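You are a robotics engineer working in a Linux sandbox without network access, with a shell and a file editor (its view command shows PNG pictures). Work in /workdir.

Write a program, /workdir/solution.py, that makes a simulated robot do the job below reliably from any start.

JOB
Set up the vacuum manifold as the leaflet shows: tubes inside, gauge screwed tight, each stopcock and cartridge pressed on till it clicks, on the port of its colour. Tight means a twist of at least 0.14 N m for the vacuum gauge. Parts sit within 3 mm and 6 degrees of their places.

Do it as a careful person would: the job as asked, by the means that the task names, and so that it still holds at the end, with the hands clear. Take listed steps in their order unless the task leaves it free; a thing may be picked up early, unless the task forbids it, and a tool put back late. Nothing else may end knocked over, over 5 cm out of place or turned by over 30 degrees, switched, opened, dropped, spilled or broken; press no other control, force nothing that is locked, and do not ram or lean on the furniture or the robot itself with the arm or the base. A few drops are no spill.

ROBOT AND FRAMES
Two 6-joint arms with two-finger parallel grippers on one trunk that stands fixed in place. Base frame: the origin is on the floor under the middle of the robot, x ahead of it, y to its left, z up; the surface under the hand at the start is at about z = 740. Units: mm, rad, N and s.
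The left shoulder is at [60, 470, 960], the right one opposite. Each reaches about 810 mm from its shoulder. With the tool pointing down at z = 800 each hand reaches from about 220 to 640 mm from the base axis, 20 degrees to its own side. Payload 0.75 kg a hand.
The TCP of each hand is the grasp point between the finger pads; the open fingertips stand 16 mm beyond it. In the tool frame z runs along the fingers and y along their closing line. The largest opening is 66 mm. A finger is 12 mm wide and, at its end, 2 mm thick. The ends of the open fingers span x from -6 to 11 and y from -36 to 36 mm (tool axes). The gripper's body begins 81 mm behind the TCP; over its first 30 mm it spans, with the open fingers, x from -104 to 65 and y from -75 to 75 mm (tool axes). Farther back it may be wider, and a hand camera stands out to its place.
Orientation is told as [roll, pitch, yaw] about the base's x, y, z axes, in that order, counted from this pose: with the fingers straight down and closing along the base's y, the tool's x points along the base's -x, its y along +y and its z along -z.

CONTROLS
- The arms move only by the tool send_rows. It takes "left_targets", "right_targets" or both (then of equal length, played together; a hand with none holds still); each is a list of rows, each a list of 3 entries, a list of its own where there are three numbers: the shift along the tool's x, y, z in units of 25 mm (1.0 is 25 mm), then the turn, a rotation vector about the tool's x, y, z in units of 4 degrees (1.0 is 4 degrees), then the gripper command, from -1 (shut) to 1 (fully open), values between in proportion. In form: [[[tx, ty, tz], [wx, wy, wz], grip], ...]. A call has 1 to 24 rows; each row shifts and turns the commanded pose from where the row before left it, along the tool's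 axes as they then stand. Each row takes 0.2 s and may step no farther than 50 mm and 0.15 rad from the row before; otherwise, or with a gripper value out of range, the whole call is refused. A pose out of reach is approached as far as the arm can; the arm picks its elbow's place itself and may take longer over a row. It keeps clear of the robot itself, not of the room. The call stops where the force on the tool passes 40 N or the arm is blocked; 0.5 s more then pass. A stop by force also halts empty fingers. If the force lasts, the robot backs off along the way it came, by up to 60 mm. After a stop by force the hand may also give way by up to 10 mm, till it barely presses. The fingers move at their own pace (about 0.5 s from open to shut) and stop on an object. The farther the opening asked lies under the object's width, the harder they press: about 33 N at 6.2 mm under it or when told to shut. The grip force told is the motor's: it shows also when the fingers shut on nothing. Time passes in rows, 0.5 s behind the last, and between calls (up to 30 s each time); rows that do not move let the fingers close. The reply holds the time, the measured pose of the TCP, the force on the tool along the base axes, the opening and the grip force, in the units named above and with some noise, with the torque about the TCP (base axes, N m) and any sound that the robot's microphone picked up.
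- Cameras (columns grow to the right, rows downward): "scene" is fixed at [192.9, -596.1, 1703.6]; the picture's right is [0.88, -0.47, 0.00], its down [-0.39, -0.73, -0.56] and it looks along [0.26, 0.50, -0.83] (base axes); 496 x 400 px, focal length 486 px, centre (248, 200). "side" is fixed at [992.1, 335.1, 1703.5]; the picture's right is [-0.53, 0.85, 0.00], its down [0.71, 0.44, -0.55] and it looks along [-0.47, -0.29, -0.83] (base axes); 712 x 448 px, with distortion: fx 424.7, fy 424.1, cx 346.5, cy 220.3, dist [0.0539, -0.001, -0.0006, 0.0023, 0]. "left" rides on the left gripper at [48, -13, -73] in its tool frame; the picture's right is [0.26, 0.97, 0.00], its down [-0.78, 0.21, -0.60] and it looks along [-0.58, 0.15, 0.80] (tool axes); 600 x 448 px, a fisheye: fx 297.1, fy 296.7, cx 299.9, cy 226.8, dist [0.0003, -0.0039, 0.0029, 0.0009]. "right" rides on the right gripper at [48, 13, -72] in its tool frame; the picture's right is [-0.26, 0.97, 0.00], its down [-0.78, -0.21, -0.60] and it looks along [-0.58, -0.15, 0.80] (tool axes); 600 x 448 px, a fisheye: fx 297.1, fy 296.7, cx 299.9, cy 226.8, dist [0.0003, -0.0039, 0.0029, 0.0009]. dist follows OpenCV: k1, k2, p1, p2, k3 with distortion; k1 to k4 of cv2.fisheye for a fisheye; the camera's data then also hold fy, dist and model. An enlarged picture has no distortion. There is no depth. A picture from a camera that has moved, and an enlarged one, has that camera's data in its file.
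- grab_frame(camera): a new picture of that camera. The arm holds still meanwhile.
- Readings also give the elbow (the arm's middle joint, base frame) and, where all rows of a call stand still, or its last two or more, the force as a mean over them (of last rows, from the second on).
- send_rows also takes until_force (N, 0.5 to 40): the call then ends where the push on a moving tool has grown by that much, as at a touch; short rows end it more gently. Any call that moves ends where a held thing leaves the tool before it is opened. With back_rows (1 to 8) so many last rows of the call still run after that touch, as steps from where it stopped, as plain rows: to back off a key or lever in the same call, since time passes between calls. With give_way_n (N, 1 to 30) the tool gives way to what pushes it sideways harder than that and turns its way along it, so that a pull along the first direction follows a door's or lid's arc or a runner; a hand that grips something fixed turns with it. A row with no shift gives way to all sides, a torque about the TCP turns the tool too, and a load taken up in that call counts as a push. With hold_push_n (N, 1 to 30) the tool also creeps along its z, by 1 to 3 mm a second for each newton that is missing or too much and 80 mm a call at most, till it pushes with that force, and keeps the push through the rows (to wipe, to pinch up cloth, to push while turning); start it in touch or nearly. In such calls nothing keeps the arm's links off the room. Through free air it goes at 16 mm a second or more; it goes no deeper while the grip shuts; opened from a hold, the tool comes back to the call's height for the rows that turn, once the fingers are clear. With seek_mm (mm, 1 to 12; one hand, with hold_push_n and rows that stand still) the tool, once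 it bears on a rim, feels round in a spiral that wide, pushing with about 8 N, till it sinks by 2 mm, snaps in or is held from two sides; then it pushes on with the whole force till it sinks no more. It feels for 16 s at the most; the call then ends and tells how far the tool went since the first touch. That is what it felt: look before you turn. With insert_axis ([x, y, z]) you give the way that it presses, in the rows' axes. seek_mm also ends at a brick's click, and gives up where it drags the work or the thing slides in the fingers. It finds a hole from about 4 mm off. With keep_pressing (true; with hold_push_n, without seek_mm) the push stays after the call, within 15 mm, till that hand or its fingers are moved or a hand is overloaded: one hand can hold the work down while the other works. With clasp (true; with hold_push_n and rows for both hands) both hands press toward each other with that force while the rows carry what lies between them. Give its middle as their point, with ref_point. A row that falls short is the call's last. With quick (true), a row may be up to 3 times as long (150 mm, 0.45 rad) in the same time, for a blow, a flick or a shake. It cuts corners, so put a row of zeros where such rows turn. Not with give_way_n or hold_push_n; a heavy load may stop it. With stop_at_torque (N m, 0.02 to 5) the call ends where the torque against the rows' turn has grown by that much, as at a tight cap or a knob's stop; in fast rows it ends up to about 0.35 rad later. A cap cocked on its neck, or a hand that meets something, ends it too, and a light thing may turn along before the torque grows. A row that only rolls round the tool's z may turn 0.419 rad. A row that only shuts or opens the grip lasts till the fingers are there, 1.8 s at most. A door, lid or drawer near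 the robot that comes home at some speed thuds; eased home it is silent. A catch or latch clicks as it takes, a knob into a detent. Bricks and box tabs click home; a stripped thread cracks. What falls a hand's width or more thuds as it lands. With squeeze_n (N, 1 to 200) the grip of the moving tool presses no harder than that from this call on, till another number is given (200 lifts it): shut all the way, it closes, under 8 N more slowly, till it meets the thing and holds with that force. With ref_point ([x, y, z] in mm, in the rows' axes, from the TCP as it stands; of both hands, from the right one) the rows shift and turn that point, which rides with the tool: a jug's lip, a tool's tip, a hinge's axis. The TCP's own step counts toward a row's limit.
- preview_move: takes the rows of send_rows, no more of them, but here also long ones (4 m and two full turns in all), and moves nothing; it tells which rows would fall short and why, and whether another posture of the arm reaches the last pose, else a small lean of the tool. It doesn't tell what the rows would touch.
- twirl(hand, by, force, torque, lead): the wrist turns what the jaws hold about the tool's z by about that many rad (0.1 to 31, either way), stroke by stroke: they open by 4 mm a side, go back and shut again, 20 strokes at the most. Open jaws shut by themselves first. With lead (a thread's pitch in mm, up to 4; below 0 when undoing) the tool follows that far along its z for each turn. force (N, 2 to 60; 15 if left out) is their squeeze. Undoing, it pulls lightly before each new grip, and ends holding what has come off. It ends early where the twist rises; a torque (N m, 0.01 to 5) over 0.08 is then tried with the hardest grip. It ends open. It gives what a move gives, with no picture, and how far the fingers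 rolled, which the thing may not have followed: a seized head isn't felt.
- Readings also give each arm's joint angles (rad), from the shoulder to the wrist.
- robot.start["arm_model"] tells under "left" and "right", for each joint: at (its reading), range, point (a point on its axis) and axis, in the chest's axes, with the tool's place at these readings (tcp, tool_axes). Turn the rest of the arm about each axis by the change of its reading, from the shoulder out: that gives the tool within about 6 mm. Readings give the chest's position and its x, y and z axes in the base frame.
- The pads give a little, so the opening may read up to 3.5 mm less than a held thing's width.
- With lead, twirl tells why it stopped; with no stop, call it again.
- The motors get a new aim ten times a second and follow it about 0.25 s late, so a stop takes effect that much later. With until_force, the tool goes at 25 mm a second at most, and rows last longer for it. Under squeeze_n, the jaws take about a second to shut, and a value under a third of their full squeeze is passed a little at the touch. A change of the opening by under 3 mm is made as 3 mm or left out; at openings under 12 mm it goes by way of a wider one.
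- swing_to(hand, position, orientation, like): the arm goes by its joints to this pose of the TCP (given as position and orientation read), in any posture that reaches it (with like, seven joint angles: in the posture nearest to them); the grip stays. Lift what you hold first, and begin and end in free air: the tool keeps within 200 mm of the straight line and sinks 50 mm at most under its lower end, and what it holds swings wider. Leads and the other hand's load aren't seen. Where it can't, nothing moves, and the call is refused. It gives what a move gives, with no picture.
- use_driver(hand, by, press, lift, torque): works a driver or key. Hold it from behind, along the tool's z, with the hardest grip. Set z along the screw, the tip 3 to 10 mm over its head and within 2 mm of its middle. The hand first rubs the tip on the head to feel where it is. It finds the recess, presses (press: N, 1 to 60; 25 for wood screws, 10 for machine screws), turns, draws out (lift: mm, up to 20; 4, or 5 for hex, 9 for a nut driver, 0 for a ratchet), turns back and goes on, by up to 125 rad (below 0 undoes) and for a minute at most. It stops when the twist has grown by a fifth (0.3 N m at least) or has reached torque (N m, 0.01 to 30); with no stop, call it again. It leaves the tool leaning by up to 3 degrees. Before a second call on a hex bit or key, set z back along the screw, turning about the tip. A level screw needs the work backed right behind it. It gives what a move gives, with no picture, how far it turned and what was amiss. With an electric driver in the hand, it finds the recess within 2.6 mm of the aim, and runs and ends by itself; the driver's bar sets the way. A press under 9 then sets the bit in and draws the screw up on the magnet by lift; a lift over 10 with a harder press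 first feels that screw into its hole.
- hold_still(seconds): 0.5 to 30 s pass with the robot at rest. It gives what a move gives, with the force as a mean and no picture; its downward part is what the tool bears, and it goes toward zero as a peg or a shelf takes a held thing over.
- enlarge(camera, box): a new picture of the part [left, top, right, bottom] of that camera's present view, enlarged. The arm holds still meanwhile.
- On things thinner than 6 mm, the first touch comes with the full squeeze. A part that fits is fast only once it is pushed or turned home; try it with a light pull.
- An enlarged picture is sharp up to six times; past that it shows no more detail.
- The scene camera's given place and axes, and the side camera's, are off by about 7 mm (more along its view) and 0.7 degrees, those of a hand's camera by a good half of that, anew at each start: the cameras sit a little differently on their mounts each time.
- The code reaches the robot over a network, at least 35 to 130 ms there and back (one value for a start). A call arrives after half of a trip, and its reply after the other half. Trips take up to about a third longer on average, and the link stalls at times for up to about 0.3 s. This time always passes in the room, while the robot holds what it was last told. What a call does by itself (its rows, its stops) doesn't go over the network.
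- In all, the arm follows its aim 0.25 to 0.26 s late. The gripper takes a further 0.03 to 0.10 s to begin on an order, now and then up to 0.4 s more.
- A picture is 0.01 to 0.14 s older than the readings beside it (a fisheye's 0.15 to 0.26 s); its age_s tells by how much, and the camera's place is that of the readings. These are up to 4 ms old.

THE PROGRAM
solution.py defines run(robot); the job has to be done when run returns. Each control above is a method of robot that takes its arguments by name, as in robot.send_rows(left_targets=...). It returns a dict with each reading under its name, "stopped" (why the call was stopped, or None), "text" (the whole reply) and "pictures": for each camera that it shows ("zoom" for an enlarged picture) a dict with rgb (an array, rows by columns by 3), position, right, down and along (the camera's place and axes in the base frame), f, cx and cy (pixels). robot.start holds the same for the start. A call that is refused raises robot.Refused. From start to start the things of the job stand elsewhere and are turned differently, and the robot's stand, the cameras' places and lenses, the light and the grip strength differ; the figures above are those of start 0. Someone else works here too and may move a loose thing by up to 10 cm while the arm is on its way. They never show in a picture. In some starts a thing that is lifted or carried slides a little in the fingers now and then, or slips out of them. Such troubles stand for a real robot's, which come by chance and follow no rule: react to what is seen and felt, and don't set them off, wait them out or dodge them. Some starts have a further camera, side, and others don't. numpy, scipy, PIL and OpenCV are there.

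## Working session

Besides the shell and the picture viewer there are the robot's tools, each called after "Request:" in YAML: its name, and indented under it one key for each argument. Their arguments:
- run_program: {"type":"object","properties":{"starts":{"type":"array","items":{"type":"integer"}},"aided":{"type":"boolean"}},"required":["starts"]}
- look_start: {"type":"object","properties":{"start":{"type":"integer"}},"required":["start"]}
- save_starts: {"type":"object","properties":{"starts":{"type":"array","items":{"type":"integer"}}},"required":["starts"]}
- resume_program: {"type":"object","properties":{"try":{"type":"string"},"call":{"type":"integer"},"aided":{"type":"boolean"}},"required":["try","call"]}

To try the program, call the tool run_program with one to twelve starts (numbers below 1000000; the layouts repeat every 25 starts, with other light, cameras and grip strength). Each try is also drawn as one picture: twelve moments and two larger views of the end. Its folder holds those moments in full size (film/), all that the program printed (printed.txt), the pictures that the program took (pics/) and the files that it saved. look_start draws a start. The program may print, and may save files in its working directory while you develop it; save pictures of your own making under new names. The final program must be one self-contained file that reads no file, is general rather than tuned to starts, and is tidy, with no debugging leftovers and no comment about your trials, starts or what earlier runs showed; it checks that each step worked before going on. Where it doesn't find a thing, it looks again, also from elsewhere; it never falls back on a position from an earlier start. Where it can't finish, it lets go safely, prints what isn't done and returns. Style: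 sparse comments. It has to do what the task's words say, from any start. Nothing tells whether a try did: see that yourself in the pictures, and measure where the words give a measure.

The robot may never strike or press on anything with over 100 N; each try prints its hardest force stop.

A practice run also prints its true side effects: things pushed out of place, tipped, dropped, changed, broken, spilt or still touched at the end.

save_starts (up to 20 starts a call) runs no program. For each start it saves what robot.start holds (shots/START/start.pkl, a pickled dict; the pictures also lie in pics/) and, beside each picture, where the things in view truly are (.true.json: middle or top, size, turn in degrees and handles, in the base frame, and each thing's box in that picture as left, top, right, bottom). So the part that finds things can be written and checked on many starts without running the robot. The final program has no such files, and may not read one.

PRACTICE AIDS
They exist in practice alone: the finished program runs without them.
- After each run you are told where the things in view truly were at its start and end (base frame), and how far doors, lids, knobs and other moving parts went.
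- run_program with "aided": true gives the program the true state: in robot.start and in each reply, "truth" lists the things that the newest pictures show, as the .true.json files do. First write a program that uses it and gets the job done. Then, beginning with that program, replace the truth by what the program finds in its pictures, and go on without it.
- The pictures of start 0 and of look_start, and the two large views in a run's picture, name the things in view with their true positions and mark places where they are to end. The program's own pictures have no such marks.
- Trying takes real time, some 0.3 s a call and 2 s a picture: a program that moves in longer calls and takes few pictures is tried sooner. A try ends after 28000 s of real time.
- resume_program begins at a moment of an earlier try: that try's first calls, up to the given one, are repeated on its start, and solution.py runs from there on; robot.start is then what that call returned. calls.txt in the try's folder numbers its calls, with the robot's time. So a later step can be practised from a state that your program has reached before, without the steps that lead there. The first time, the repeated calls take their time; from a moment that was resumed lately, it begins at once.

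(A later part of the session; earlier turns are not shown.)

```bash
cd /workdir; cat src/c_vision.py src/d_arm.py
```

```text
# ---------------------------------------------------------------- vision

class View:
    """A picture, the camera's pose, and the (shape, pose in the camera, margin) of what may block the sight."""

    def __init__(self, picture, camera=np.eye(4)):
        self.camera, self.blockers = camera, []
        self.rgb = picture['rgb'].astype(np.float32)
        self.image = cv2.GaussianBlur(np.sqrt(self.rgb * 255), (0, 0), 0.7)
        self.size = np.array(self.rgb.shape[1::-1])
        self.focal = np.array([picture['f'], picture.get('fy', picture['f'])])
        self.centre = np.array([picture['cx'], picture['cy']]) - 0.5
        self.dist = picture['dist'] if picture.get('model') == 'fisheye' else None

    def project(self, points):
        if self.dist is None:
            return points[..., :2] / np.maximum(points[..., 2:], 1e-3) * self.focal + self.centre
        r = np.hypot(points[..., 0], points[..., 1]) + 1e-9
        angle = np.arctan2(r, points[..., 2])
        bent = angle * np.polyval([*self.dist[::-1], 1], np.minimum(angle, 1.3) ** 2)
        return points[..., :2] * (bent / r)[..., None] * self.focal + self.centre

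    def sample(self, pixels, image=None):
        pixels = pixels.astype(np.float32)
        return cv2.remap(self.image if image is None else image, pixels[..., 0], pixels[..., 1],
                         cv2.INTER_LINEAR, borderMode=cv2.BORDER_REPLICATE)

    def sees(self, points):
        pixels = self.project(points)
        seen = (points[:, 2] > 5) & (pixels > 4).all(1) & (pixels < self.size - 5).all(1)
        for shape, X, margin in self.blockers:
            seen[seen] = ~shape.hides(apply(inv(X), points[seen]), inv(X)[:3, 3], margin)
        return seen

    def edges(self, shape, X):
        """The shape's edges in sight: points, pixels, normals, weights, and their share of all that face the camera."""
        eye = inv(X)[:3, 3]
        points, dirs, weights = shape.outline(eye)
        facing = ~shape.hides(points, eye, -0.3)
        seen = facing & self.sees(apply(X, points))
        points, dirs, weights = points[seen], dirs[seen], weights[seen]
        pixels = self.project(apply(X, points))
        normals = unit(self.project(apply(X, points + 0.05 * dirs)) - pixels)[:, ::-1] * [1, -1]
        keep = np.unique((pixels // 4) @ [1, 1000] * 4 + direction_bins(normals) // 2, return_index=True)[1]
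        return points[keep], pixels[keep], normals[keep], weights[keep], seen.sum() / max(facing.sum(), 1)

    def nearest_edge(self, pixels, normals, span, floor):
        """How far along each normal the likeliest edge lies, and whether there is one."""
        steps = np.arange(-span - 2, span + 3.0)
        across = pixels[:, None] + steps[None, :, None] * normals[:, None]
        along = (normals[:, ::-1] * [1, -1])[:, None]
        profile = sum(self.sample(across + k * along) for k in (-1.5, 0, 1.5)) / 3
        slope = np.linalg.norm(profile[:, 2:] - profile[:, :-2], axis=-1) / 2
        before, here, after = slope[:, :-2], slope[:, 1:-1], slope[:, 2:]
        peaks = (here >= before) & (here > after) & (here > floor)
        merit = peaks * np.sqrt(here) * np.exp(-(steps[2:-2] / span) ** 2)
        best = np.arange(len(pixels)), merit.argmax(1)
        bend = np.minimum(before[best] - 2 * here[best] + after[best], -1e-6)
        found = peaks[best]
        return found * (steps[2:-2][best[1]] + (before[best] - after[best]) / (2 * bend)), found

    def colour(self, points):
        """Median colour at the points in sight, with the cast of the light taken out; None if they are hidden."""
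        seen = self.sees(points)
        if not seen.any():
            return None
        return np.median(self.sample(self.project(points[seen])[None], self.rgb)[0], axis=0) / self.white()

    def white(self):
        pixels = self.rgb[::6, ::6].reshape(-1, 3) + 1
        grey = pixels[(pixels.min(1) > 0.6 * pixels.max(1)) & (pixels.max(1) > 50) & (pixels.max(1) < 245)]
        return np.median(grey / grey.mean(1, keepdims=True), axis=0) if len(grey) > 50 else np.ones(3)


class Fit:
    """The pose X of a shape in the camera; score is the share of its edge points in sight that lie on an edge."""

    def __init__(self, view, shape, X, sigma, spans=(14, 10, 7, 5, 4, 3, 3), frame=np.eye(4), floor=2.0):
        self.X, self.score, self.share, self.count, self.info = X, 0.0, 0.0, 0, np.zeros((6, 6))
        prior, back = inv(X @ frame), inv(frame)
        stiffness = np.diag(1 / np.square(sigma if len(sigma) == 6 else np.repeat(sigma, 3)))
        for span in spans:
            points, pixels, normals, weights, self.share = view.edges(shape, self.X)
            if len(points) < 8:
                self.score = 0.0
                return
            offset, found = view.nearest_edge(pixels, normals, span, floor)
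            goal, scale = pixels + offset[:, None] * normals, max(span / 4, 0.7)
            nudged = [view.project(apply(self.X @ frame @ twist(step) @ back, points)) for step in 1e-4 * np.eye(6)]
            slopes = ((np.array(nudged) - pixels) * normals).sum(2).T / 1e-4
            for _ in range(3):
                error = ((goal - view.project(apply(self.X, points))) * normals).sum(1)
                weight = found * weights / (1 + (error / scale) ** 2) ** 2 / (2 * scale) ** 2
                self.info = slopes.T @ (weight[:, None] * slopes)
                pull = slopes.T @ (weight * error) - stiffness @ untwist(prior @ self.X @ frame)
                self.X = self.X @ frame @ twist(np.linalg.solve(self.info + stiffness, pull)) @ back
            hits = found & (np.abs(error) < 1.1)
            self.score, self.count = hits @ weights / weights.sum(), hits.sum()


def edge_maps(image, full=6.0):
    """Eight blurred maps of how clear an edge is, one for each direction of its normal."""
    gx, gy = cv2.Sobel(image, -1, 1, 0) / 8, cv2.Sobel(image, -1, 0, 1) / 8
    slopes = [np.linalg.norm(gx * np.cos(a) + gy * np.sin(a), axis=-1) for a in np.arange(8) * np.pi / 8]
    maps = []
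    for k in range(8):
        clear = cv2.dilate(np.clip((slopes[k] - slopes[(k + 4) % 8]) / full, 0, 1), np.ones((3, 3)))
        clear = cv2.GaussianBlur(clear, (0, 0), 1.5)
        maps.append(clear - cv2.blur(clear, (25, 25)))
    return np.array(maps)


def direction_bins(normals):
    return np.round(np.arctan2(normals[:, 1], normals[:, 0]) * 8 / np.pi).astype(int) % 8


def search(view, shape, height, centre, radius, yaws, count=8):
    """The likeliest poses in the room of a shape that stands level at this height."""
    cell, pad = 2.0, 90
    half = int(radius / cell) + pad
    grid = np.stack(np.meshgrid(*[np.arange(-half, half + 1) * cell + c for c in centre[:2]]), -1)
    keep = (shape.dirs[:, 2] == 0) & (shape.points[:, 2] > 1) & ~shape.hides(shape.points, np.array([0, 0, 1e4]), -0.3)
    keep = np.flatnonzero(keep)[::max(1, keep.sum() // 130)]
    points, dirs, weights = shape.points[keep], shape.dirs[keep], shape.weights[keep].tolist()
    maps = {}
    for z in np.unique(points[:, 2]):
        level = apply(inv(view.camera), np.dstack([grid, np.full(grid.shape[:2], height + z)]))
        seen = view.sees(level[::4, ::4].reshape(-1, 3)).reshape(level[::4, ::4].shape[:2]).astype(np.float32)
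        seen = cv2.erode(cv2.resize(seen, grid.shape[1::-1]), np.ones((5, 5)))
        maps[z] = edge_maps(view.sample(view.project(level))) * seen
    width = 2 * (half - pad) + 1
    found = []
    for yaw in yaws:
        cells = np.round(apply(spin(yaw), points)[:, :2] / cell).astype(int) + pad
        bins = direction_bins(apply(spin(yaw + 90), dirs))
        total = sum(weight * maps[z][k, j:j + width:2, i:i + width:2]
                    for z, k, (i, j), weight in zip(points[:, 2], bins, cells, weights))
        for _ in range(3):
            j, i = np.unravel_index(total.argmax(), total.shape)
            found.append((total[j, i], *grid[2 * j + pad, 2 * i + pad], yaw))
            total[max(j - 4, 0):j + 5, max(i - 4, 0):i + 5] = -np.inf
    best = []
    for _, x, y, yaw in sorted(found, reverse=True):
        if len(best) < count and all(np.hypot(x - a, y - b) > 15 or abs(wrap(yaw - c)) > 8 for a, b, c in best):
            best.append((x, y, yaw))
    return [shift(x, y, height) @ spin(yaw) for x, y, yaw in best]


def best_guesses(view, shape, X, guesses, count):
    """Of many poses of a shape near X, those whose edges fall best on the picture's."""
    maps = np.pad(edge_maps(cv2.pyrDown(view.image), 10.0), ((0, 0), (1, 1), (1, 1)))
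    points, _, normals, weights, _ = view.edges(shape, X)
    bins, merits = direction_bins(normals), []
    for guess in guesses:
        i, j = (view.project(apply(guess, points)) / 2 + 1.5).astype(int).clip(0, np.array(maps.shape[:0:-1]) - 1).T
        merits.append(maps[bins, j, i] @ weights)
    return [guesses[i] for i in np.argsort(merits)[::-1][:count]]


def saturation(rgb):
    return 1 - (rgb.min() + 4) / (rgb.max() + 4)


def hue(rgb):
    return np.degrees(np.arctan2(np.sqrt(3) * (rgb[1] - rgb[2]), 2 * rgb[0] - rgb[1] - rgb[2]))


# ---------------------------------------------------------------- arms

JOINTS = [0, 1, 3, 4, 5, 6]
AXES = np.eye(3)[[2, 1, 1, 0, 1, 0]]  # with the arm stretched out along x
STIFFNESS = np.array([90, 122, 230, 43, 80, 20.0])  # N m / rad
FRICTION = np.array([3, 18.3, 6.3, 2.3, 4, 2.6]) / 1000  # rad
SAG = 6.0  # N at the wrist that the motors leave to the joints' springs
OPEN = 66.0
PINCH = 12.0  # the fingers bear on a thing this far beyond the TCP


class Stopped(Failed):
    """The robot cut a move short."""


class Arm:
    """Kinematics, calibration and command of one arm; q holds the joint angles of the pose that is read."""

    def __init__(self, robot, side):
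        self.robot, self.side = robot, side
        start = robot.start
        model = start['arm_model'][side]
        points = np.vstack([np.array(model['point'])[[1, 3, 5]], model['tcp']]) + start['chest position']
        self.shoulder, self.links = points[0], np.linalg.norm(np.diff(points, axis=0), axis=1)
        self.pivots = self.shoulder + np.outer(np.r_[0, np.cumsum(self.links)][[0, 0, 1, 2, 2, 2]], [1, 0, 0])
        self.rest = tool(0, 90, self.shoulder + [self.links.sum(), 0, 0])
        self.wrist = np.array([0, 0, -self.links[2]])
        zero = self.angles(pose(np.array(model['tool_axes']).T, points[3])) - np.array(model['at'])[JOINTS]
        self.limits = np.array(model['range'])[JOINTS] + (zero * AXES[:, 1])[:, None]
        self.offsets, self.flange, self.bias = np.zeros(6), np.eye(4), np.zeros(6)
        self.grip, self.load, self.push, self.held, self.sense = OPEN, 0.0, 0.0, None, np.zeros(6)
        self.take(start)
        self.guess_aim()
        picture = start['pictures'][side]
        axes = Rotation.from_matrix(np.c_[picture['right'], picture['down'], picture['along']]).as_matrix()
        self.lens = inv(self.reading) @ pose(axes, picture['position'])
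        self.fisheye = View(picture)

    def chain(self, q):
        T, axes, pivots = np.eye(4), [], []
        for axis, pivot, angle in zip(AXES, self.pivots, q):
            axes.append(T[:3, :3] @ axis)
            pivots.append(apply(T, pivot))
            R = rot(axis * angle)
            T = T @ pose(R, pivot - R @ pivot)
        return T @ self.rest, np.array(axes), np.array(pivots)

    def angles(self, T):
        """Joint angles of the ideal arm at the pose T, elbow up; the arm stretches out where T is too far."""
        reach = apply(T, self.wrist) - self.shoulder
        a, b, d = *self.links[:2], np.linalg.norm(reach)
        rise = np.arcsin(reach[2] / d)
        bend = np.arccos(np.clip([(a * a + d * d - b * b) / (2 * a * d), (b * b + d * d - a * a) / (2 * b * d)], -1, 1))
        waist = np.arctan2(reach[1], reach[0])
        shoulder, pitch = -rise - bend[0], -rise + bend[1]
        R = rot([0, -pitch, 0]) @ rot([0, 0, -waist]) @ T[:3, :3] @ self.rest[:3, :3].T
        return np.array([waist, shoulder, pitch - shoulder, np.arctan2(R[1, 0], -R[2, 0]),
                         np.arccos(np.clip(R[0, 0], -1, 1)), np.arctan2(R[0, 1], R[0, 2])])

    def place(self, q=None):
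        """Where the tool truly is at the readings q."""
        return self.chain((self.q if q is None else q) + self.offsets)[0] @ self.flange

    def solve(self, T):
        return self.angles(T @ inv(self.flange)) - self.offsets

    def stretch(self, T):
        return np.linalg.norm(apply(T @ inv(self.flange), self.wrist) - self.shoulder)

    def ease(self, T):
        """Positive where T is reached clear of full stretch, of the joints' ends and of the wrist's singularity."""
        q = self.solve(T)
        room = np.minimum(q - self.limits[:, 0], self.limits[:, 1] - q).min() - 0.1
        return min((595 - self.stretch(T)) / 30, (q[4] - 0.25) / 0.3, room / 0.2, (1.7 - abs(q[3])) / 0.5)

    def bearing(self, point):
        return np.degrees(np.arctan2(point[1] - self.shoulder[1], point[0] - self.shoulder[0]))

    def take(self, reply):
        self.reply = reply
        turn = Rotation.from_euler('xyz', reply[self.side + '_orientation']).as_matrix()
        self.reading = pose(turn @ DOWN, reply[self.side + '_position'])
        self.q = self.angles(self.reading)
        self.gap = reply[self.side + '_finger_gap']

    def give(self, q, force, point=None):
        """How far the joints' springs give under a force at a point (the wrist, if none is named)."""
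        _, axes, pivots = self.chain(q)
        levers = (pivots[4] if point is None else point) - pivots
        return np.cross(axes, levers) @ force / 1000 / STIFFNESS

    def guess_aim(self):
        """Works out the commanded pose from the motors' load, after a call that may have changed it."""
        force = self.reply.get(self.side + '_mean force') or self.reply[self.side + '_contact_force']
        torque = self.chain(self.q)[1] @ self.reply[self.side + '_wrist_torque'] / STIFFNESS
        self.aim = self.chain(self.q + self.give(self.q, SAG * UP - force) - torque + self.bias)[0]

    def lead(self, q, sense, push=0.0):
        """The command that holds the joints at q while they slide in this sense and the fingers push downward."""
        pinch = apply(self.chain(q)[0], [0, 0, PINCH])
        return q + self.give(q, SAG * UP) + self.give(q, (self.load - push) * UP, pinch) + FRICTION * sense + self.bias

    def rows_to(self, command):
        goal, start = self.chain(command)[0], self.aim
        far, angle = apart(start, goal)
        count = int(max(far / 45, angle / 0.14)) + 1
        rows = []
        for i in range(count):
            T = between(start, goal, (i + 1) / count)
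            step = untwist(inv(self.aim) @ T)
            rows.append([list(step[:3] / 25), list(np.degrees(step[3:]) / 4), 2 * self.grip / OPEN - 1])
            self.aim = T
        return rows

    def still(self, count):
        return [[[0, 0, 0], [0, 0, 0], 2 * self.grip / OPEN - 1]] * count

    def rows_along(self, path, push=0.0):
        """Rows that lead the joints through the path, with their friction taken up beforehand."""
        steps = np.diff([self.q, *path], axis=0)
        senses = np.clip(steps * min(len(path), 4) / 0.002, -1, 1)
        rows = self.rows_to(self.lead(self.q, 0.7 * senses[0], self.push))
        for q, sense, force in zip(path, senses, np.broadcast_to(push, len(path))):
            rows += self.rows_to(self.lead(q, sense, force))
            self.push = force
        self.sense = np.where(np.abs(path[-1] - self.q) > 0.008, np.trunc(senses[-1]), 0)
        return rows

    def learn(self):
        """Corrects the model of the joints' lag by where the last free move came to rest."""
        miss = self.angles(self.aim) - self.lead(self.q, self.sense)
        self.bias += 0.35 * np.clip(miss, -0.012, 0.012) * np.abs(self.sense)

    def line(self, goal, step, start=None):
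        """Joint angles along a straight line of the tool."""
        start = self.place() if start is None else start
        far, angle = apart(start, goal)
        count = int(max(far, angle * 250) / step) + 1
        return [self.solve(between(start, goal, (i + 1) / count)) for i in range(count)]

    def outline(self, gap=None):
        """Points on the hand and on what it holds, in the tool's frame."""
        points = hand_points(self.gap if gap is None else gap, self.lens[:3, 3])
        if self.held:
            points = np.vstack([points, apply(self.held.pose, self.held.corners)])
        return points
```

```bash
cd /workdir; cat src/e_room.py src/f_skills.py
```

```text
# ---------------------------------------------------------------- the room

class Thing:
    """A thing that stands level, with the parts that stand in it; spot is its x, y, z and yaw."""

    def __init__(self, name, body, turns=360):
        self.name, self.body, self.turns = name, body, turns
        self.parts, self.spot, self.height, self.carried = {}, None, TABLE, False

    @property
    def pose(self):
        return shift(*self.spot[:3]) @ spin(self.spot[3])

    def put(self, T):
        self.spot = np.array([T[0, 3], T[1, 3], self.height, yaw_of(T), self.height])

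    def shape(self, without=None):
        shape = Shape().add(self.body)
        for key, (kind, position) in self.parts.items():
            if key != without:
                shape.add(kind.shape, *position)
        return shape

    def fill(self, kind):
        self.parts.update({(kind.name, i): (kind, (x, 0, kind.foot)) for i, x in enumerate(kind.slots)})
        return self


class Held:
    """What a hand holds: its shape, its pose in the tool's frame, and the point of it that is pinched."""

    def __init__(self, name, shape, held_pose, point, corners):
        self.name, self.shape, self.pose, self.point, self.corners = name, shape, held_pose, point, corners
        self.cover = shape.opaque()


class Room:
    """What is known of the things, and the sightings from which their places and the arms' errors are estimated."""

    def __init__(self, arms):
        self.arms, self.sightings = arms, []
        self.tank = Thing('tank', tank_shape(), 180)
        self.carrier = Thing('tube carrier', carrier_shape())
        self.lid = Thing('lid', lid_shape())
        self.tubes = Thing('tube rack', rack_shape(-105, 105, 32.5), 180).fill(TUBE)
        self.cocks = Thing('stopcock rack', rack_shape(-103, 167, 16)).fill(STOPCOCK).fill(GAUGE)
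        self.cartridges = Thing('cartridge rack', rack_shape(-105, 105, 27.6), 180).fill(CARTRIDGE)
        self.things = [self.tank, self.carrier, self.lid, self.cocks, self.cartridges, self.tubes]

    def standing(self):
        return [thing for thing in self.things if thing.spot is not None and not thing.carried]

    def obstacles(self, skip=(), without=None):
        """A function that tells how near some points come to the table and to the things."""
        solids = [(inv(thing.pose), thing.shape(without)) for thing in self.standing() if thing not in skip]

        def clearance(points, table=True):
            least = points[:, 2].min() - TABLE if table else np.inf
            for T, shape in solids:
                local = apply(T, points)
                near = local[(np.abs(local - [20, 0, 60]) < [200, 110, 130]).all(1)]
                if len(near):
                    least = min(least, shape.distance(near))
            return least
        return clearance

    def record(self, arm, thing, fit):
        spread = np.linalg.inv(fit.info + np.diag([1e-4] * 3 + [1] * 3)) + np.diag([1.0] * 3 + [0.003 ** 2] * 3)
        self.sightings = self.sightings[-89:] + [(arm, arm.q.copy(), thing.spot, fit.X, np.linalg.inv(spread))]
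        self.calibrate()

    def calibrate(self):
        spots = list({id(spot): spot for _, _, spot, _, _ in self.sightings}.values())
        size = 12 * len(self.arms) + 4 * len(spots)
        column = {id(spot): 12 * len(self.arms) + 4 * i for i, spot in enumerate(spots)}
        sigma = np.r_[([0.015] * 6 + [4.0] * 3 + [0.025] * 3) * len(self.arms), [1e3, 1e3, 1.5, 1e2] * len(spots)]
        for round_ in range(4):
            state = [np.r_[arm.offsets, untwist(arm.flange)] for arm in self.arms]
            state += [[0, 0, spot[2] - spot[4], 0] for spot in spots]
            normal, pull = np.diag(sigma ** -2), -np.concatenate(state) / sigma ** 2
            for arm, q, spot, X, weight in self.sightings:
                T, axes, pivots = arm.chain(q + arm.offsets)
                T = T @ arm.flange
                stand = shift(*spot[:3]) @ spin(spot[3])
                error = untwist(inv(T @ arm.lens @ X) @ stand)
                turns = np.vstack([axes, np.zeros((3, 3)), T[:3, :3].T])
                moves = np.cross(turns, spot[:3] - np.vstack([pivots, np.tile(T[:3, 3], (6, 1))]))
                moves[6:9] = T[:3, :3].T
                turns = np.vstack([-turns, np.zeros((3, 3)), np.radians(UP)])
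                moves = np.vstack([-moves, np.eye(3), np.zeros(3)])
                slopes = np.c_[moves @ stand[:3, :3], turns @ stand[:3, :3]]
                if round_:
                    weight = weight / (1 + error @ weight @ error / 12)
                index = np.r_[12 * self.arms.index(arm) + np.arange(12), column[id(spot)] + np.arange(4)]
                normal[np.ix_(index, index)] += slopes @ weight @ slopes.T
                pull[index] -= slopes @ weight @ error
            step = np.linalg.solve(normal, pull)
            for i, arm in enumerate(self.arms):
                arm.offsets = arm.offsets + step[12 * i:12 * i + 6]
                arm.flange = arm.flange @ twist(step[12 * i + 6:12 * i + 12])
            for spot in spots:
                spot[:4] += step[column[id(spot)]:column[id(spot)] + 4]


# ---------------------------------------------------------------- moving and looking

class Skills:
    """Moves and looks of both hands."""

    def __init__(self, robot):
        self.robot = robot
        self.left, self.right = self.arms = [Arm(robot, 'left'), Arm(robot, 'right')]
        self.room = Room(self.arms)
        self.heard = ''

    def call(self, control, **arguments):
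        try:
            reply = getattr(self.robot, control)(**arguments)
        except self.robot.Refused as refusal:
            raise Failed(f'{control} was refused: {refusal}') from None
        for arm in self.arms:
            arm.take(reply)
        self.heard += reply['text']
        return reply

    def send(self, rows, **options):
        """Plays the rows of one hand or of both together."""
        count = max(map(len, rows.values()))
        rows = {arm: mine + arm.still(count - len(mine)) for arm, mine in rows.items()}
        for first in range(0, count, 24):
            try:
                reply = self.call('send_rows', **{arm.side + '_targets': mine[first:first + 24]
                                                  for arm, mine in rows.items()}, **options)
                if reply['stopped']:
                    raise Stopped(reply['stopped'])
            except Failed:
                for arm in rows:
                    arm.guess_aim()
                raise

    def follow(self, arm, path, push=0.0, free=True):
        self.send({arm: arm.rows_along(path, push) + arm.still(1)})
        if free:
            arm.learn()

    def slide(self, arm, goal, step=8.0, push=0.0, free=True):
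        self.follow(arm, arm.line(goal, step), push, free)

    def settle(self, arm, goal, point=(0, 0, PINCH), tolerance=0.8, tries=6):
        """Corrects the pose till a point that rides with the tool is at its goal."""
        for _ in range(tries):
            here = arm.place()
            miss = apply(goal, point) - apply(here, point)
            if np.hypot(*miss[:2]) < tolerance and abs(miss[2]) < 2.5 * tolerance and apart(here, goal)[1] < 0.015:
                return
            self.slide(arm, goal)

    def jaws(self, *openings):
        """Sets the opening of each (arm, mm) with the joints' friction unloaded."""
        rows = {}
        for arm, opening in openings:
            rows[arm] = arm.rows_to(arm.lead(arm.q, 0.0))
            arm.grip, arm.push = opening, 0.0
            rows[arm] += arm.still(5)
        self.send(rows)

    def travel(self, arm, goal, opening=None):
        """Goes to a pose by way of a height at which the hand and its load clear everything."""
        if arm.stretch(goal) > 600:
            raise Failed(f'the {arm.side} hand cannot reach {goal[:3, 3].round()}')
        clearance, points = self.room.obstacles(), arm.outline(max(arm.gap, opening or 0))
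        start = arm.place()
        enough = min(15, clearance(apply(start, points)) - 1, clearance(apply(goal, points)) - 1)
        best = -np.inf, None
        for rise in (0, 20, 45, 80, 130):
            level = max(start[2, 3], goal[2, 3]) + rise
            over, above = (self.raised(arm, T, level if rise else T[2, 3]) for T in (start, goal))
            a, b = arm.solve(over), arm.solve(above)
            count = int(max(apart(over, above)[0] / 22, np.abs(b - a).max() / 0.08)) + 2
            shares = np.linspace(0, 1, count + 1)[1:]
            path = [a + (b - a) * s for s in (shares + (1 - np.cos(np.pi * shares)) / 2) / 2]
            if rise:
                path = arm.line(over, 15) + path + arm.line(goal, 12, above)
            least = clearance(np.vstack([apply(arm.place(q), points) for q in path]))
            best = max(best, (least, path), key=lambda option: option[0])
            if least >= enough:
                break
        if best[0] < min(enough, 3):
            raise Failed(f'the {arm.side} hand has no clear way to {goal[:3, 3].round()}')
        if opening is not None:
            arm.grip = opening
        self.follow(arm, best[1])

    @staticmethod
    def raised(arm, T, level):
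        """The pose T at this height, drawn in toward the shoulder as far as needed to reach it."""
        high = shift(z=level - T[2, 3]) @ T
        inward = unit((arm.shoulder - apply(high, arm.wrist)) * [1, 1, 0])
        for _ in range(40):
            if arm.stretch(high) <= max(590, arm.stretch(T)) + 0.01:
                break
            high = shift(*4 * inward) @ high
        return high

    @staticmethod
    def home(arm):
        return tool(0, 0, arm.shoulder * [1, 0.9, 1] + [270, 0, 30])

    def park(self, arm):
        self.travel(arm, self.home(arm))

    def picture(self, arm, points=None):
        """A view of the hand's camera, enlarged round some points (in the camera's frame) if any are given."""
        if points is None:
            picture = self.robot.grab_frame(camera=arm.side)['pictures'][arm.side]
        else:
            size = arm.fisheye.size
            pixels = arm.fisheye.project(points).clip(0, size)
            low, high = pixels.min(0), pixels.max(0)
            side = np.clip((high - low).max() + 30, 120, size[1])
            corner = np.clip((low + high - side) / 2, 0, size - side)
            box = [int(corner[0]), int(corner[1]), int(corner[0] + side), int(corner[1] + side)]
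            picture = self.robot.enlarge(camera=arm.side, box=box)['pictures']['zoom']
        view = View(picture, arm.place() @ arm.lens)
        view.blockers.append((finger_solids(arm.gap), inv(arm.lens), 0.8))
        return view

    def calibrate_lens(self, arm):
        """Finds where the camera sits on the hand from the outline of the open fingers."""
        shape, X = finger_edges(arm.gap), inv(arm.lens)
        view = self.picture(arm, apply(X, shape.points))
        view.blockers = []
        guesses = [X @ shift(*step) for step in itertools.product(np.arange(-9, 10, 2.0), repeat=3)]
        fits = [Fit(view, shape, guess, (8, 0.005), floor=8) for guess in best_guesses(view, shape, X, guesses, 4)]
        fit = max(fits, key=lambda fit: fit.score)
        if fit.score > 0.8:
            arm.flange = arm.flange @ arm.lens @ fit.X
            arm.lens = inv(fit.X)
        return fit.score > 0.8

    def look_pose(self, arm, point, distance, headings=(0, 20, -20, 45, -45, 80, -80)):
        """A pose from which the point is seen past the fingertips."""
        sight = arm.lens[:3, 3] + distance * unit(np.array([-0.33, -0.006 * arm.lens[1, 3], 0.94]))
        poses = [tool(heading, tilt, point) @ shift(*-sight) for tilt in (0, 12, 24, 36) for heading in headings]
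        return next((T for T in poses if arm.ease(T) > 0.4), max(poses, key=arm.ease))

    def add_blockers(self, arm, view, target):
        blockers = [(thing.shape(), inv(view.camera) @ thing.pose, 1.0)
                    for thing in self.room.standing() if thing is not target]
        if arm.held:
            blockers.append((arm.held.cover, inv(arm.lens) @ arm.held.pose, 1.0))
        view.blockers = view.blockers[:1] + blockers

    @staticmethod
    def paints(view, X, thing, kind):
        """Colours of the thing's parts of one kind, by their keys."""
        z, radius = kind.paint
        eye, colours = inv(X)[:3, 3], {}
        for key, (other, position) in thing.parts.items():
            if other is kind:
                toward = np.degrees(np.arctan2(eye[1] - position[1], eye[0] - position[0]))
                points = np.array([apply(shift(*position) @ spin(toward + a), [radius, 0, z + dz])
                                   for a in (-45, -20, 0, 20, 45) for dz in (-1.5, 0, 1.5)])
                points = points[~thing.shape(key).hides(points, eye, 0.3)]
                colours[key] = view.colour(apply(X, points)) if len(points) else None
        return colours

    @staticmethod
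    def port_paints(view, X):
        return {i: view.colour(apply(X, Shape().ring(PORT_TOP, 6.5, x, y).points)) for i, (x, y) in enumerate(PORTS)}

    def plausible(self, view, thing, fit):
        """Whether a fit is good, level and has colour where the thing has."""
        T = view.camera @ fit.X
        if fit.score < 0.6 or fit.count < 60 or lean_of(T) > 8 or abs(T[2, 3] - thing.height) > 22:
            return False
        room = self.room
        if thing is room.lid and not thing.parts:
            colours = self.port_paints(view, fit.X)
        elif thing in (room.cocks, room.cartridges):
            colours = self.paints(view, fit.X, thing, STOPCOCK if thing is room.cocks else CARTRIDGE)
        else:
            return True
        vivid = [saturation(colour) > 0.3 for colour in colours.values() if colour is not None]
        return sum(vivid) >= 0.75 * len(vivid)

    def hunt(self, arm, view, thing, centre, radius, yaws):
        """Searches a view for the thing near a point; gives the fit, or None."""
        self.add_blockers(arm, view, thing)
        shape = thing.shape()
        fits = [Fit(view, shape, inv(view.camera) @ T, (15, 0.06))
                for T in search(view, shape, thing.height, centre, radius, yaws)]
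        fits = [fit for fit in fits if fit.share > 0.55 and fit.score > 0.68 and self.plausible(view, thing, fit) and not any(
            np.linalg.norm((view.camera @ fit.X)[:2, 3] - other.spot[:2]) < 35
            for other in self.room.standing() if other is not thing and other.height == thing.height)]
        return max(fits, key=lambda fit: fit.score * fit.share ** 0.5, default=None)

    def survey(self, arm, things, points):
        """Looks at one point after the other till all the things are found."""
        for point in points:
            missing = [thing for thing in things if thing.spot is None]
            if not missing:
                return
            self.travel(arm, self.look_pose(arm, [*point, TABLE], 340))
            view = self.picture(arm)
            for thing in missing:
                yaws = np.arange(-90 - thing.turns / 2, -90 + thing.turns / 2, 3.0)
                fit = self.hunt(arm, view, thing, point, 160, yaws)
                if fit:
                    thing.put(view.camera @ fit.X)
                    self.room.record(arm, thing, fit)
                    view.camera = arm.place() @ arm.lens

    def measure(self, arm, thing, view=None):
        """The thing's pose as the hand sees it from where it is, or None if it is not near its place."""
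        shape = thing.shape()
        if view is None:
            view = self.picture(arm, apply(inv(arm.place() @ arm.lens) @ thing.pose, shape.points))
        self.add_blockers(arm, view, thing)
        X = inv(view.camera) @ thing.pose
        fit = Fit(view, shape, X, (5, 0.025))
        if fit.score < 0.7:
            guesses = [X @ shift(x, y) @ spin(yaw) for x, y, yaw in
                       itertools.product(range(-15, 16, 3), range(-15, 16, 3), (-3, 0, 3))]
            fits = [Fit(view, shape, guess, (5, 0.025)) for guess in best_guesses(view, shape, X, guesses, 4)]
            fit = max([fit] + fits, key=lambda fit: fit.score)
        if not self.plausible(view, thing, fit):
            return None
        self.room.record(arm, thing, fit)
        seen = arm.place() @ arm.lens @ fit.X
        far, angle = apart(seen, thing.pose)
        if far > 4 or angle > 0.03:
            self.room.sightings.pop()
            thing.put(seen)
            self.room.record(arm, thing, fit)
        self.view, self.fit = view, fit
        return arm.place() @ arm.lens @ fit.X

    def locate(self, arm, thing):
        """Looks at the whole thing from above, and searches round about if it has been moved."""
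        centre, yaw = thing.spot[:2].copy(), thing.spot[3]
        middle = thing.height + 0.6 * thing.body.points[:, 2].max()
        for dx, dy, distance in ((0, 0, 260), (-40, 0, 340), (60, 0, 340), (0, 90, 320), (0, -90, 320)):
            self.travel(arm, self.look_pose(arm, [centre[0] + dx, centre[1] + dy, middle], distance), OPEN if not arm.held else None)
            seen = self.measure(arm, thing)
            if seen is not None:
                return seen
            view = self.picture(arm)
            fit = self.hunt(arm, view, thing, centre, 150, yaw + np.arange(-60, 61, 3.0))
            if fit:
                thing.put(view.camera @ fit.X)
                self.room.record(arm, thing, fit)
                return thing.pose
        raise Failed(f'the {thing.name} is not to be found')
```

```bash
cd /workdir; cat src/g_job.py
```

```text
# ---------------------------------------------------------------- handling

HEADINGS = np.arange(-180, 180, 10.0)


def pinch(heading, tilt, point):
    """The tool's pose that pinches this point."""
    return tool(heading, tilt, point) @ shift(z=-PINCH)


class Handling(Skills):
    """Taking things, checking how they sit in the fingers, and setting them into others."""

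    def merits(self, arm, stand, point, tilt, opening, rise, clearance, headings=HEADINGS):
        """For each heading, how well the hand gets at this point of a thing at the pose stand."""
        points, merits = hand_points(opening, arm.lens[:3, 3]), []
        for heading in headings:
            T = stand @ pinch(heading, tilt, point)
            merit = min(arm.ease(T), arm.ease(shift(z=rise) @ T), 1.0)
            if merit > -0.3:
                merit = min(merit, (clearance(apply(T, points)) - 2) / 6)
            merits.append(merit - abs(wrap(yaw_of(stand) + heading - arm.bearing(T[:3, 3]))) / 600)
        return np.array(merits)

    def reach_for(self, arm, thing, local, opening, rise):
        """Brings the open fingers round a point of the thing; gives the thing's pose, or None if it has been moved."""
        before = thing.pose
        self.travel(arm, shift(z=rise) @ before @ local, OPEN)
        seen = self.measure(arm, thing)
        if seen is None:
            self.locate(arm, thing)
        if apart(before, thing.pose)[0] > 10 or apart(before, thing.pose)[1] > 0.08:
            return None
        if seen is None:
            seen = thing.pose
            self.travel(arm, shift(z=rise) @ seen @ local, OPEN)
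        arm.grip = opening
        self.slide(arm, shift(z=rise - 4) @ seen @ local, step=3)
        self.slide(arm, seen @ local, step=6)
        closer = self.measure(arm, thing)
        seen = seen if closer is None or apart(closer @ local, seen @ local)[0] > 5 else closer
        self.settle(arm, seen @ local, tolerance=1.0, tries=4)
        return seen

    def close_on(self, arm, name, shape, stand, point, width, corners):
        """Shuts the fingers on a thing at the pose stand, and tells whether they hold it."""
        self.jaws((arm, 0.0))
        if not width - 5 < arm.gap < width + 4:
            self.jaws((arm, width + 12))
            return False
        held = inv(arm.place()) @ stand
        arm.held = Held(name, shape, shift(y=-apply(held, point)[1]) @ held, point, corners)
        return True

    def rise(self, arm, height, step=8.0):
        here = arm.place()
        self.slide(arm, self.raised(arm, here, here[2, 3] + height), step, free=False)

    def inspect(self, arm, view=None):
        """Measures how the held thing sits in the fingers; tells whether it was seen there."""
        held = arm.held
        if view is None:
            view = self.picture(arm, apply(inv(arm.lens) @ held.pose, held.corners))
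        view.blockers = view.blockers[:1]
        frame = pose(held.pose[:3, :3].T, held.point)
        sigma = (3, 0.6, 3, 0.015, 0.06, 0.03)
        X = inv(arm.lens) @ held.pose
        fit = Fit(view, held.shape, X, sigma, frame=frame)
        if fit.score < 0.8:
            guesses = [X @ frame @ twist([x, 0, z, 0, turn, 0]) @ inv(frame) for x, z, turn in
                       itertools.product(range(-8, 9, 2), range(-10, 15, 2), np.arange(-0.3, 0.31, 0.03))]
            fits = [Fit(view, held.shape, guess, sigma, frame=frame)
                    for guess in best_guesses(view, held.shape, X, guesses, 4)]
            fit = max([fit] + fits, key=lambda fit: fit.score - 0.01 * apart(fit.X, X)[0])
        if fit.score < 0.55 or fit.count < 20:
            return False
        held.pose = arm.lens @ fit.X
        return True

    def present(self, arm, thing, seat, heights):
        """Brings the held thing over its seat in the other, lower after each look; gives the seat's pose."""
        goal = thing.pose @ seat
        for i, height in enumerate(heights):
            over = shift(z=height) @ goal @ inv(arm.held.pose)
            if i:
                self.slide(arm, over, step=5)
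            else:
                self.travel(arm, over)
            self.inspect(arm)
            seen = self.measure(arm, thing)
            if seen is not None:
                goal = seen @ seat
        return goal

    def align(self, arm, goal, height, tolerance=0.7):
        self.settle(arm, shift(z=height) @ goal @ inv(arm.held.pose), arm.held.pose[:3, 3], tolerance)

    def height_over(self, arm, goal):
        return (inv(goal) @ arm.place() @ arm.held.pose)[2, 3]

    def lower(self, arm, goal, height, push=0.0, step=4.0):
        """Moves the held thing straight to a height over the goal; gives the height that it got to."""
        path = arm.line(shift(z=height) @ goal @ inv(arm.held.pose), step)
        self.follow(arm, path + path[-1:], np.r_[np.linspace(arm.push, push, len(path)), push], free=False)
        return self.height_over(arm, goal)

    def let_go(self, arm, opening, rise):
        arm.load = 0.0
        self.jaws((arm, arm.grip))
        self.jaws((arm, opening))
        arm.held = None
        self.rise(arm, rise)


# ---------------------------------------------------------------- the job

class Job(Handling):

    def prepare(self):
        for arm in self.arms:
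            home = self.home(arm)
            angles = Rotation.from_matrix(home[:3, :3] @ DOWN).as_euler('xyz')
            self.call('swing_to', hand=arm.side, position=list(home[:3, 3]), orientation=list(angles),
                      like=[0, 0, 0, 1.7, 0, 1.4, 0])
            arm.aim = home
        self.jaws((self.left, OPEN), (self.right, OPEN))
        room = self.room
        for arm, things in ((self.left, [room.carrier, room.lid, room.tank]),
                            (self.right, [room.cocks, room.cartridges, room.tubes, room.tank])):
            side = np.sign(arm.shoulder[1])
            points = [(x, side * y) for x, y in ((420, 300), (600, 320), (480, 80), (330, 200), (600, 200), (480, 450),
                                                 (660, 420), (330, 400), (400, 0))]
            for point in points:
                self.travel(arm, self.look_pose(arm, [*point, TABLE], 340))
                if self.calibrate_lens(arm):
                    break
            self.survey(arm, things, points)
            for thing in things:
                if thing.spot is not None:
                    self.locate(arm, thing)
            self.park(arm)

    def tank_place(self):
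        """A free place for the tank at which the right hand reaches all the ports and the left hand its middle."""
        tank, left, right = self.room.tank, self.left, self.right
        lid = RIM - LID_PLUG + PORT_TOP
        options = []
        for x, y, yaw in itertools.product(range(300, 500, 10), range(-60, 121, 10), range(-125, -50, 5)):
            T = shift(x, y, TABLE) @ spin(yaw)
            gauge, port, knob = apply(T, [(*GAUGE_PORT, lid + 45), (*PORTS[0], lid + 95), np.add(KNOB, [0, 0, RIM + 15])])
            if apply(T, [(-130, -58, 0), (130, -58, 0)])[:, 0].min() > 240:
                cost = (3 * max(right.stretch(pinch(0, 0, gauge)) - 565, 0)
                        + max(right.stretch(pinch(right.bearing(port), 30, port)) - 560, 0)
                        + max(left.stretch(pinch(0, 0, knob)) - 570, 0)
                        + 0.03 * apart(T, tank.pose)[0] + 5 * apart(T, tank.pose)[1])
                options.append((cost, T))
        clearance = self.room.obstacles(skip=[tank])
        ring = Shape(8).rect(-130, 130, -58, 58, 0).points
        walls = np.vstack([ring + [0, 0, z] for z in (3, 14, 26, 45, 80)])
        best = np.inf, tank.pose
        for cost, T in sorted(options, key=lambda option: option[0]):
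            if cost > best[0]:
                break
            least = clearance(apply(T, walls), table=False)
            if least > 8 and cost + 2 * max(25 - least, 0) < best[0]:
                way = np.vstack([apply(between(tank.pose, T, share), walls) for share in (0.2, 0.4, 0.6, 0.8)])
                if clearance(way, table=False) > 8:
                    best = cost + 2 * max(25 - least, 0), T
        return best[1]

    def draw_tank(self):
        """Both hands take the tank by its end walls and set it down within reach."""
        tank = self.room.tank
        goal = self.tank_place()
        clearance = self.room.obstacles(skip=[tank])
        for arm, end in ((self.left, -125.7), (self.right, 125.7)):
            point, tilts = (end, 0, RIM - 16), range(0, 50, 5)
            merits = [min(self.merits(arm, T, point, tilt, 34, 45, clearance, [90])[0] for T in (tank.pose, goal))
                      - tilt / 200 for tilt in tilts]
            self.reach_for(arm, tank, pinch(90, tilts[np.argmax(merits)], point), 34, 40)
        self.jaws((self.left, 0.0), (self.right, 0.0))
        start = tank.pose
        count = int(apart(start, goal)[0] / 10) + 2
        lifts = [shift(z=2) @ start, shift(z=4) @ start, shift(z=6) @ start]
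        across = [shift(z=6) @ between(start, goal, (i + 1) / count) for i in range(count)]
        lands = [shift(z=z) @ goal for z in (6, 4, 2, 0, 0)]
        grips = {arm: inv(start) @ arm.place() for arm in self.arms}
        for poses, push in ((lifts, [-2, -5, -7.5]), (across, -7.5), (lands, [-7.5, -7, -5, -2, 0])):
            self.send({arm: arm.rows_along([arm.solve(T @ grips[arm]) for T in poses], push) for arm in self.arms})
        tank.put(goal)
        self.jaws((self.left, 34), (self.right, 34))
        for arm in self.arms:
            self.rise(arm, 45)
        self.park(self.right)
        self.locate(self.left, tank)

    def fetch(self, thing, point, width, goal, opening, rise, load):
        """The left hand takes the carrier or the lid, closing across it."""
        arm, headings, tilts = self.left, np.array([0.0, 180.0]), range(0, 35, 5)
        for _ in range(4):
            clearance = self.room.obstacles(skip=[thing])
            merits = np.array([np.minimum(self.merits(arm, thing.pose, point, tilt, opening, 60, clearance, headings),
                                          self.merits(arm, goal, point, tilt, opening, rise, lambda _: 10, headings))
                               - tilt / 150 for tilt in tilts])
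            i, j = np.unravel_index(merits.argmax(), merits.shape)
            seen = self.reach_for(arm, thing, pinch(headings[j], tilts[i], point), opening, 40)
            if seen is None:
                continue
            if self.close_on(arm, thing.name, thing.body, seen, point, width, thing.body.corners()):
                thing.carried, arm.load = True, load
                self.rise(arm, 40)
                self.inspect(arm)
                return
            self.rise(arm, 40)
        raise Failed(f'the {thing.name} could not be taken')

    def put_carrier(self):
        arm, tank, carrier = self.left, self.room.tank, self.room.carrier
        self.fetch(carrier, KNOB, 18, shift(z=RIM) @ tank.pose, 34, 25, 1.5)
        goal = self.present(arm, tank, shift(z=TANK_FLOOR), [RIM - TANK_FLOOR + 22, RIM - TANK_FLOOR + 8])
        self.align(arm, goal, RIM - TANK_FLOOR + 6)
        self.lower(arm, goal, RIM - TANK_FLOOR - 14)
        self.lower(arm, goal, 10, step=6)
        self.lower(arm, goal, -4, push=2)
        carrier.height, carrier.carried = TABLE + TANK_FLOOR, False
        carrier.put(goal)
        self.let_go(arm, 28, 70)
        self.locate(arm, carrier)
        self.park(arm)

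    def take(self, rack, key, target, seat, opening, depth):
        """The right hand takes a part out of its rack, in a grip that also suits its seat; gives that seat."""
        arm, (kind, position) = self.right, rack.parts[key]
        point, tilts = (0, 0, kind.grip), [0] if kind is GAUGE else range(15, 50, 5)
        headings = HEADINGS[np.abs(wrap(2 * HEADINGS)) <= 80] if kind is STOPCOCK else HEADINGS
        for _ in range(4):
            clearance, options = self.room.obstacles(without=key), []
            for tilt in tilts:
                here = self.merits(arm, rack.pose @ shift(*position), point, tilt, opening, 60, clearance, headings)
                there = self.merits(arm, target.pose @ seat, point, tilt, opening, depth + 20, clearance, headings)
                i = np.minimum(here, there).argmax() if kind is STOPCOCK else here.argmax()
                j = i if kind is STOPCOCK else there.argmax()
                options.append((min(here[i], there[j]) - abs(tilt - 27) / 100, tilt, headings[i], headings[j]))
            self.choice = max(options)
            _, tilt, heading, final = max(options)
            local = shift(*position) @ pinch(heading, tilt, point)
            seen = self.reach_for(arm, rack, local, opening, kind.length - kind.grip + 20)
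            if seen is None:
                continue
            corners = np.vstack([Shape(6).ring(z, kind.radius).points for z in np.linspace(0, kind.length, 8)])
            if self.close_on(arm, kind.name, kind.shape, seen @ shift(*position), point, 2 * kind.radius, corners):
                del rack.parts[key]
                self.rise(arm, rack.body.points[:, 2].max() - kind.foot + 12, 5)
                self.inspect(arm)
                return seat @ spin(final - heading)
            self.rise(arm, 40)
        raise Failed(f'a {kind.name} could not be taken')

    def put_tube(self, i):
        arm, carrier = self.right, self.room.carrier
        position = (*PORTS[i], 4.0)
        seat = self.take(self.room.tubes, ('tube', 4 - i), carrier, shift(*position) @ shift(z=12), 27, RIM - 20)
        goal = self.present(arm, carrier, seat @ shift(z=-12), [RIM - TANK_FLOOR + 12, HOLE_TOP + 4])
        self.align(arm, goal, HOLE_TOP + 1)
        self.lower(arm, goal, HOLE_TOP - 20)
        self.lower(arm, goal, 10)
        carrier.parts['tube', i] = TUBE, position
        self.let_go(arm, 22, 60)


def run(robot):
    Job(robot).prepare()
```

```bash
cd /workdir; ls runs/012_start0 runs/012_start0/film runs/012_start0/ov; sed 's/ bias.*//; s/array//g; s/  */ /g' runs/012_start0/log.txt | cut -c1-260 | tail -40; tail -12 runs/012_start0/calls.txt | cut -c1-600
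```

```text
runs/012_start0:
calls.txt
ck_prepare.pkl
film
film.png
log.txt
ov
pics
printed.txt
solution.py

runs/012_start0/film:
00_0s.png
01_5s.png
02_24s.png
03_32s.png
04_39s.png
05_47s.png
06_64s.png
07_69s.png
08_75s.png
09_85s.png
10_96s.png
11_96s.png

runs/012_start0/ov:
005_lens.jpg
007_hunt_lid.jpg
007_hunt_tank.jpg
007_hunt_tube_carrier.jpg
009_hunt_lid.jpg
009_hunt_tank.jpg
011_hunt_tank.jpg
013_tube_carrier.jpg
015_lid.jpg
017_tank.jpg
020_lens.jpg
022_hunt_cartridge_rack.jpg
022_hunt_stopcock_rack.jpg
022_hunt_tube_rack.jpg
024_hunt_tube_rack.jpg
026_stopcock_rack.jpg
028_cartridge_rack.jpg
030_tube_rack.jpg
032_tank.jpg
036_tank.jpg
039_tank.jpg
042_tank.jpg
045_tank.jpg
[31] travel right [369.2 38.6 940.4] miss [-1.1 -0.7 0.5] 0.1 deg gap 65.9 str 560 q5 1.20
[32] measure right tank (([467.5, 65.9, 740.7]), -68.4, 'lean 0.3') sc 0.86 sh 0.79 n 378 d [2.2 3.6 1.5] [0.5 0.1 0.4] 0.1s
[34] travel right [ 330.1 -422.7 989.8] miss [0.3 0.9 2.3] 0.6 deg gap 65.9 str 359 q5 1.33
[34] checkpoint prepare
[34] ===== draw_tank
[34] tank_place [320. 50. 740.] -80.0 1.0s
[35] travel left [421.2 182.8 881.5] miss [ 0.4 0.7 -2.5] 0.5 deg gap 65.9 str 476 q5 1.16
[36] measure left tank (([465.7, 68.6, 740.5]), -68.3, 'lean 0.2') sc 0.90 sh 0.53 n 269 d [-1.2 1. 0.5] [-0.2 -0.4 0.1] 0.1s
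[37] slide left [419.1 185.7 877.1] miss [-0.3 -0. -1.5] 0.4 deg gap 34.0 str 473 q5 1.14
[38] slide left [419.1 185.7 841.1] miss [ 0.2 0. -1.2] 0.3 deg gap 34.0 str 466 q5 1.04
[39] measure left tank (([465.5, 68.5, 738.4]), -68.2, 'lean 0.8') sc 0.92 sh 0.42 n 232 d [-0.1 0.4 -2.1] [ 0.6 -0.7 0.1] 0.1s
[40] slide left [417.7 185.9 838.1] miss [-0.4 -0.3 -0.9] 0.3 deg gap 34.0 str 461 q5 1.00
[41] travel right [507.7 -50. 880.5] miss [ 0.5 -0.8 -0.5] 0.3 deg gap 65.9 str 563 q5 1.08
[42] measure right tank (([467.6, 70.9, 738.2]), -67.9, 'lean 0.9') sc 0.90 sh 0.55 n 271 d [-1.7 4. -2. ] [0.5 0.8 0.2] 0.1s
[43] slide right [510.8 -48.7 872.8] miss [-1.1 -1.4 -3.1] 0.7 deg gap 34.0 str 561 q5 1.05
[44] slide right [510.8 -48.7 836.8] miss [0.6 0.1 0.5] 0.4 deg gap 34.0 str 556 q5 0.95
[45] measure right tank (([466.4, 70.2, 740.1]), -67.8, 'lean 0.5') sc 0.95 sh 0.44 n 230 d [-0.8 0.6 0.2] [0.2 0.5 0.2] 0.1s
[46] slide right [510. -48.6 839.4] miss [-0.8 -1. -3. ] 0.2 deg gap 34.0 str 557 q5 0.96
[47] slide right [510. -48.6 839.4] miss [-0. -0.6 0.7] 0.2 deg gap 34.0 str 557 q5 0.98
[48] jaws [('left', 0.0, 7.8, 33.1, ([417.6, 186.2, 838.8])), ('right', 0.0, 7.8, 32.8, ([509.8, -48.7, 840.3]))]
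[50] >> send_rows stopped in row 4 (right hand): the force on the tool passed its limit at 40 N (the readings are from after the stop); the commanded pose is now the measured one | stops so far: 1, the hardest at 40 N / stopped in row 4 (right hand): the force
[50] Traceback (most recent call last):
 File "/workdir/dev.py", line 95, in steps
 log('=====',n); p=n.split(':'); getattr(job,p[0])(*map(int,p[1:])); checkpoint(job,n.replace(':',''))
 ~~~~~~~~~~~~~~~~~^^^^^^^^^^^^^^^^^
 File "/workdir/core.py", line 1167, in draw_tank
 self.send({arm: arm.rows_along([arm.solve(T @ grips[arm]) for T in poses], push) for arm in self.arms})
 ~~~~~~~~~^^^^^^^^^^^^^^^^^^^^^^^^^^^^^^^^^^^^^^^^^^^^^^^^^^^^^^^^^^^^^^^^^^^^^^^^^^^^^^^^^^^^^^^^^^^^^^
 File "/workdir/core.py", line 757, in send
 raise Stopped(reply['stopped'])
core.Stopped: stopped in row 4 (right hand): the force on the tool passed its limit at 40 N (the readings are from after the stop); the commanded pose is now the measured one

[50] calib left [ 0.4 0.2 -0.1 0.2 0.1 -0.4] [ 2.8 -0.7 -2.2] [ 0.1 0.1 -1.2]
[50] calib right [ 0.2 0.1 -0.2 -0.5 -0.8 -0.6] [ 1.9 2.6 -0.5] [ 0.1 -0. -1.6]
[50] thing tank [466.3 69.6 740.1 -68. 740. ]
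[50] thing tube carrier [ 405.9 358.6 739.5 -118. 740. ]
[50] thing lid [623.6 365.6 740.4 -88. 740. ]
[50] thing stopcock rack [ 360.7 -207.9 740.1 -97.7 740. ]
[50] thing cartridge rack [ 560.6 -200.1 739.9 -88.8 740. ]
[50] thing tube rack [ 667.3 -333.3 739.7 -103.6 740. ]
39 78.4 s enlarge
40 79.7 s send_rows
41 84.8 s send_rows
42 84.9 s enlarge
43 86.5 s send_rows
44 88.7 s send_rows
45 88.7 s enlarge
46 90.0 s send_rows
47 91.1 s send_rows
48 93.0 s send_rows
49 94.4 s send_rows
50 95.6 s send_rows
```

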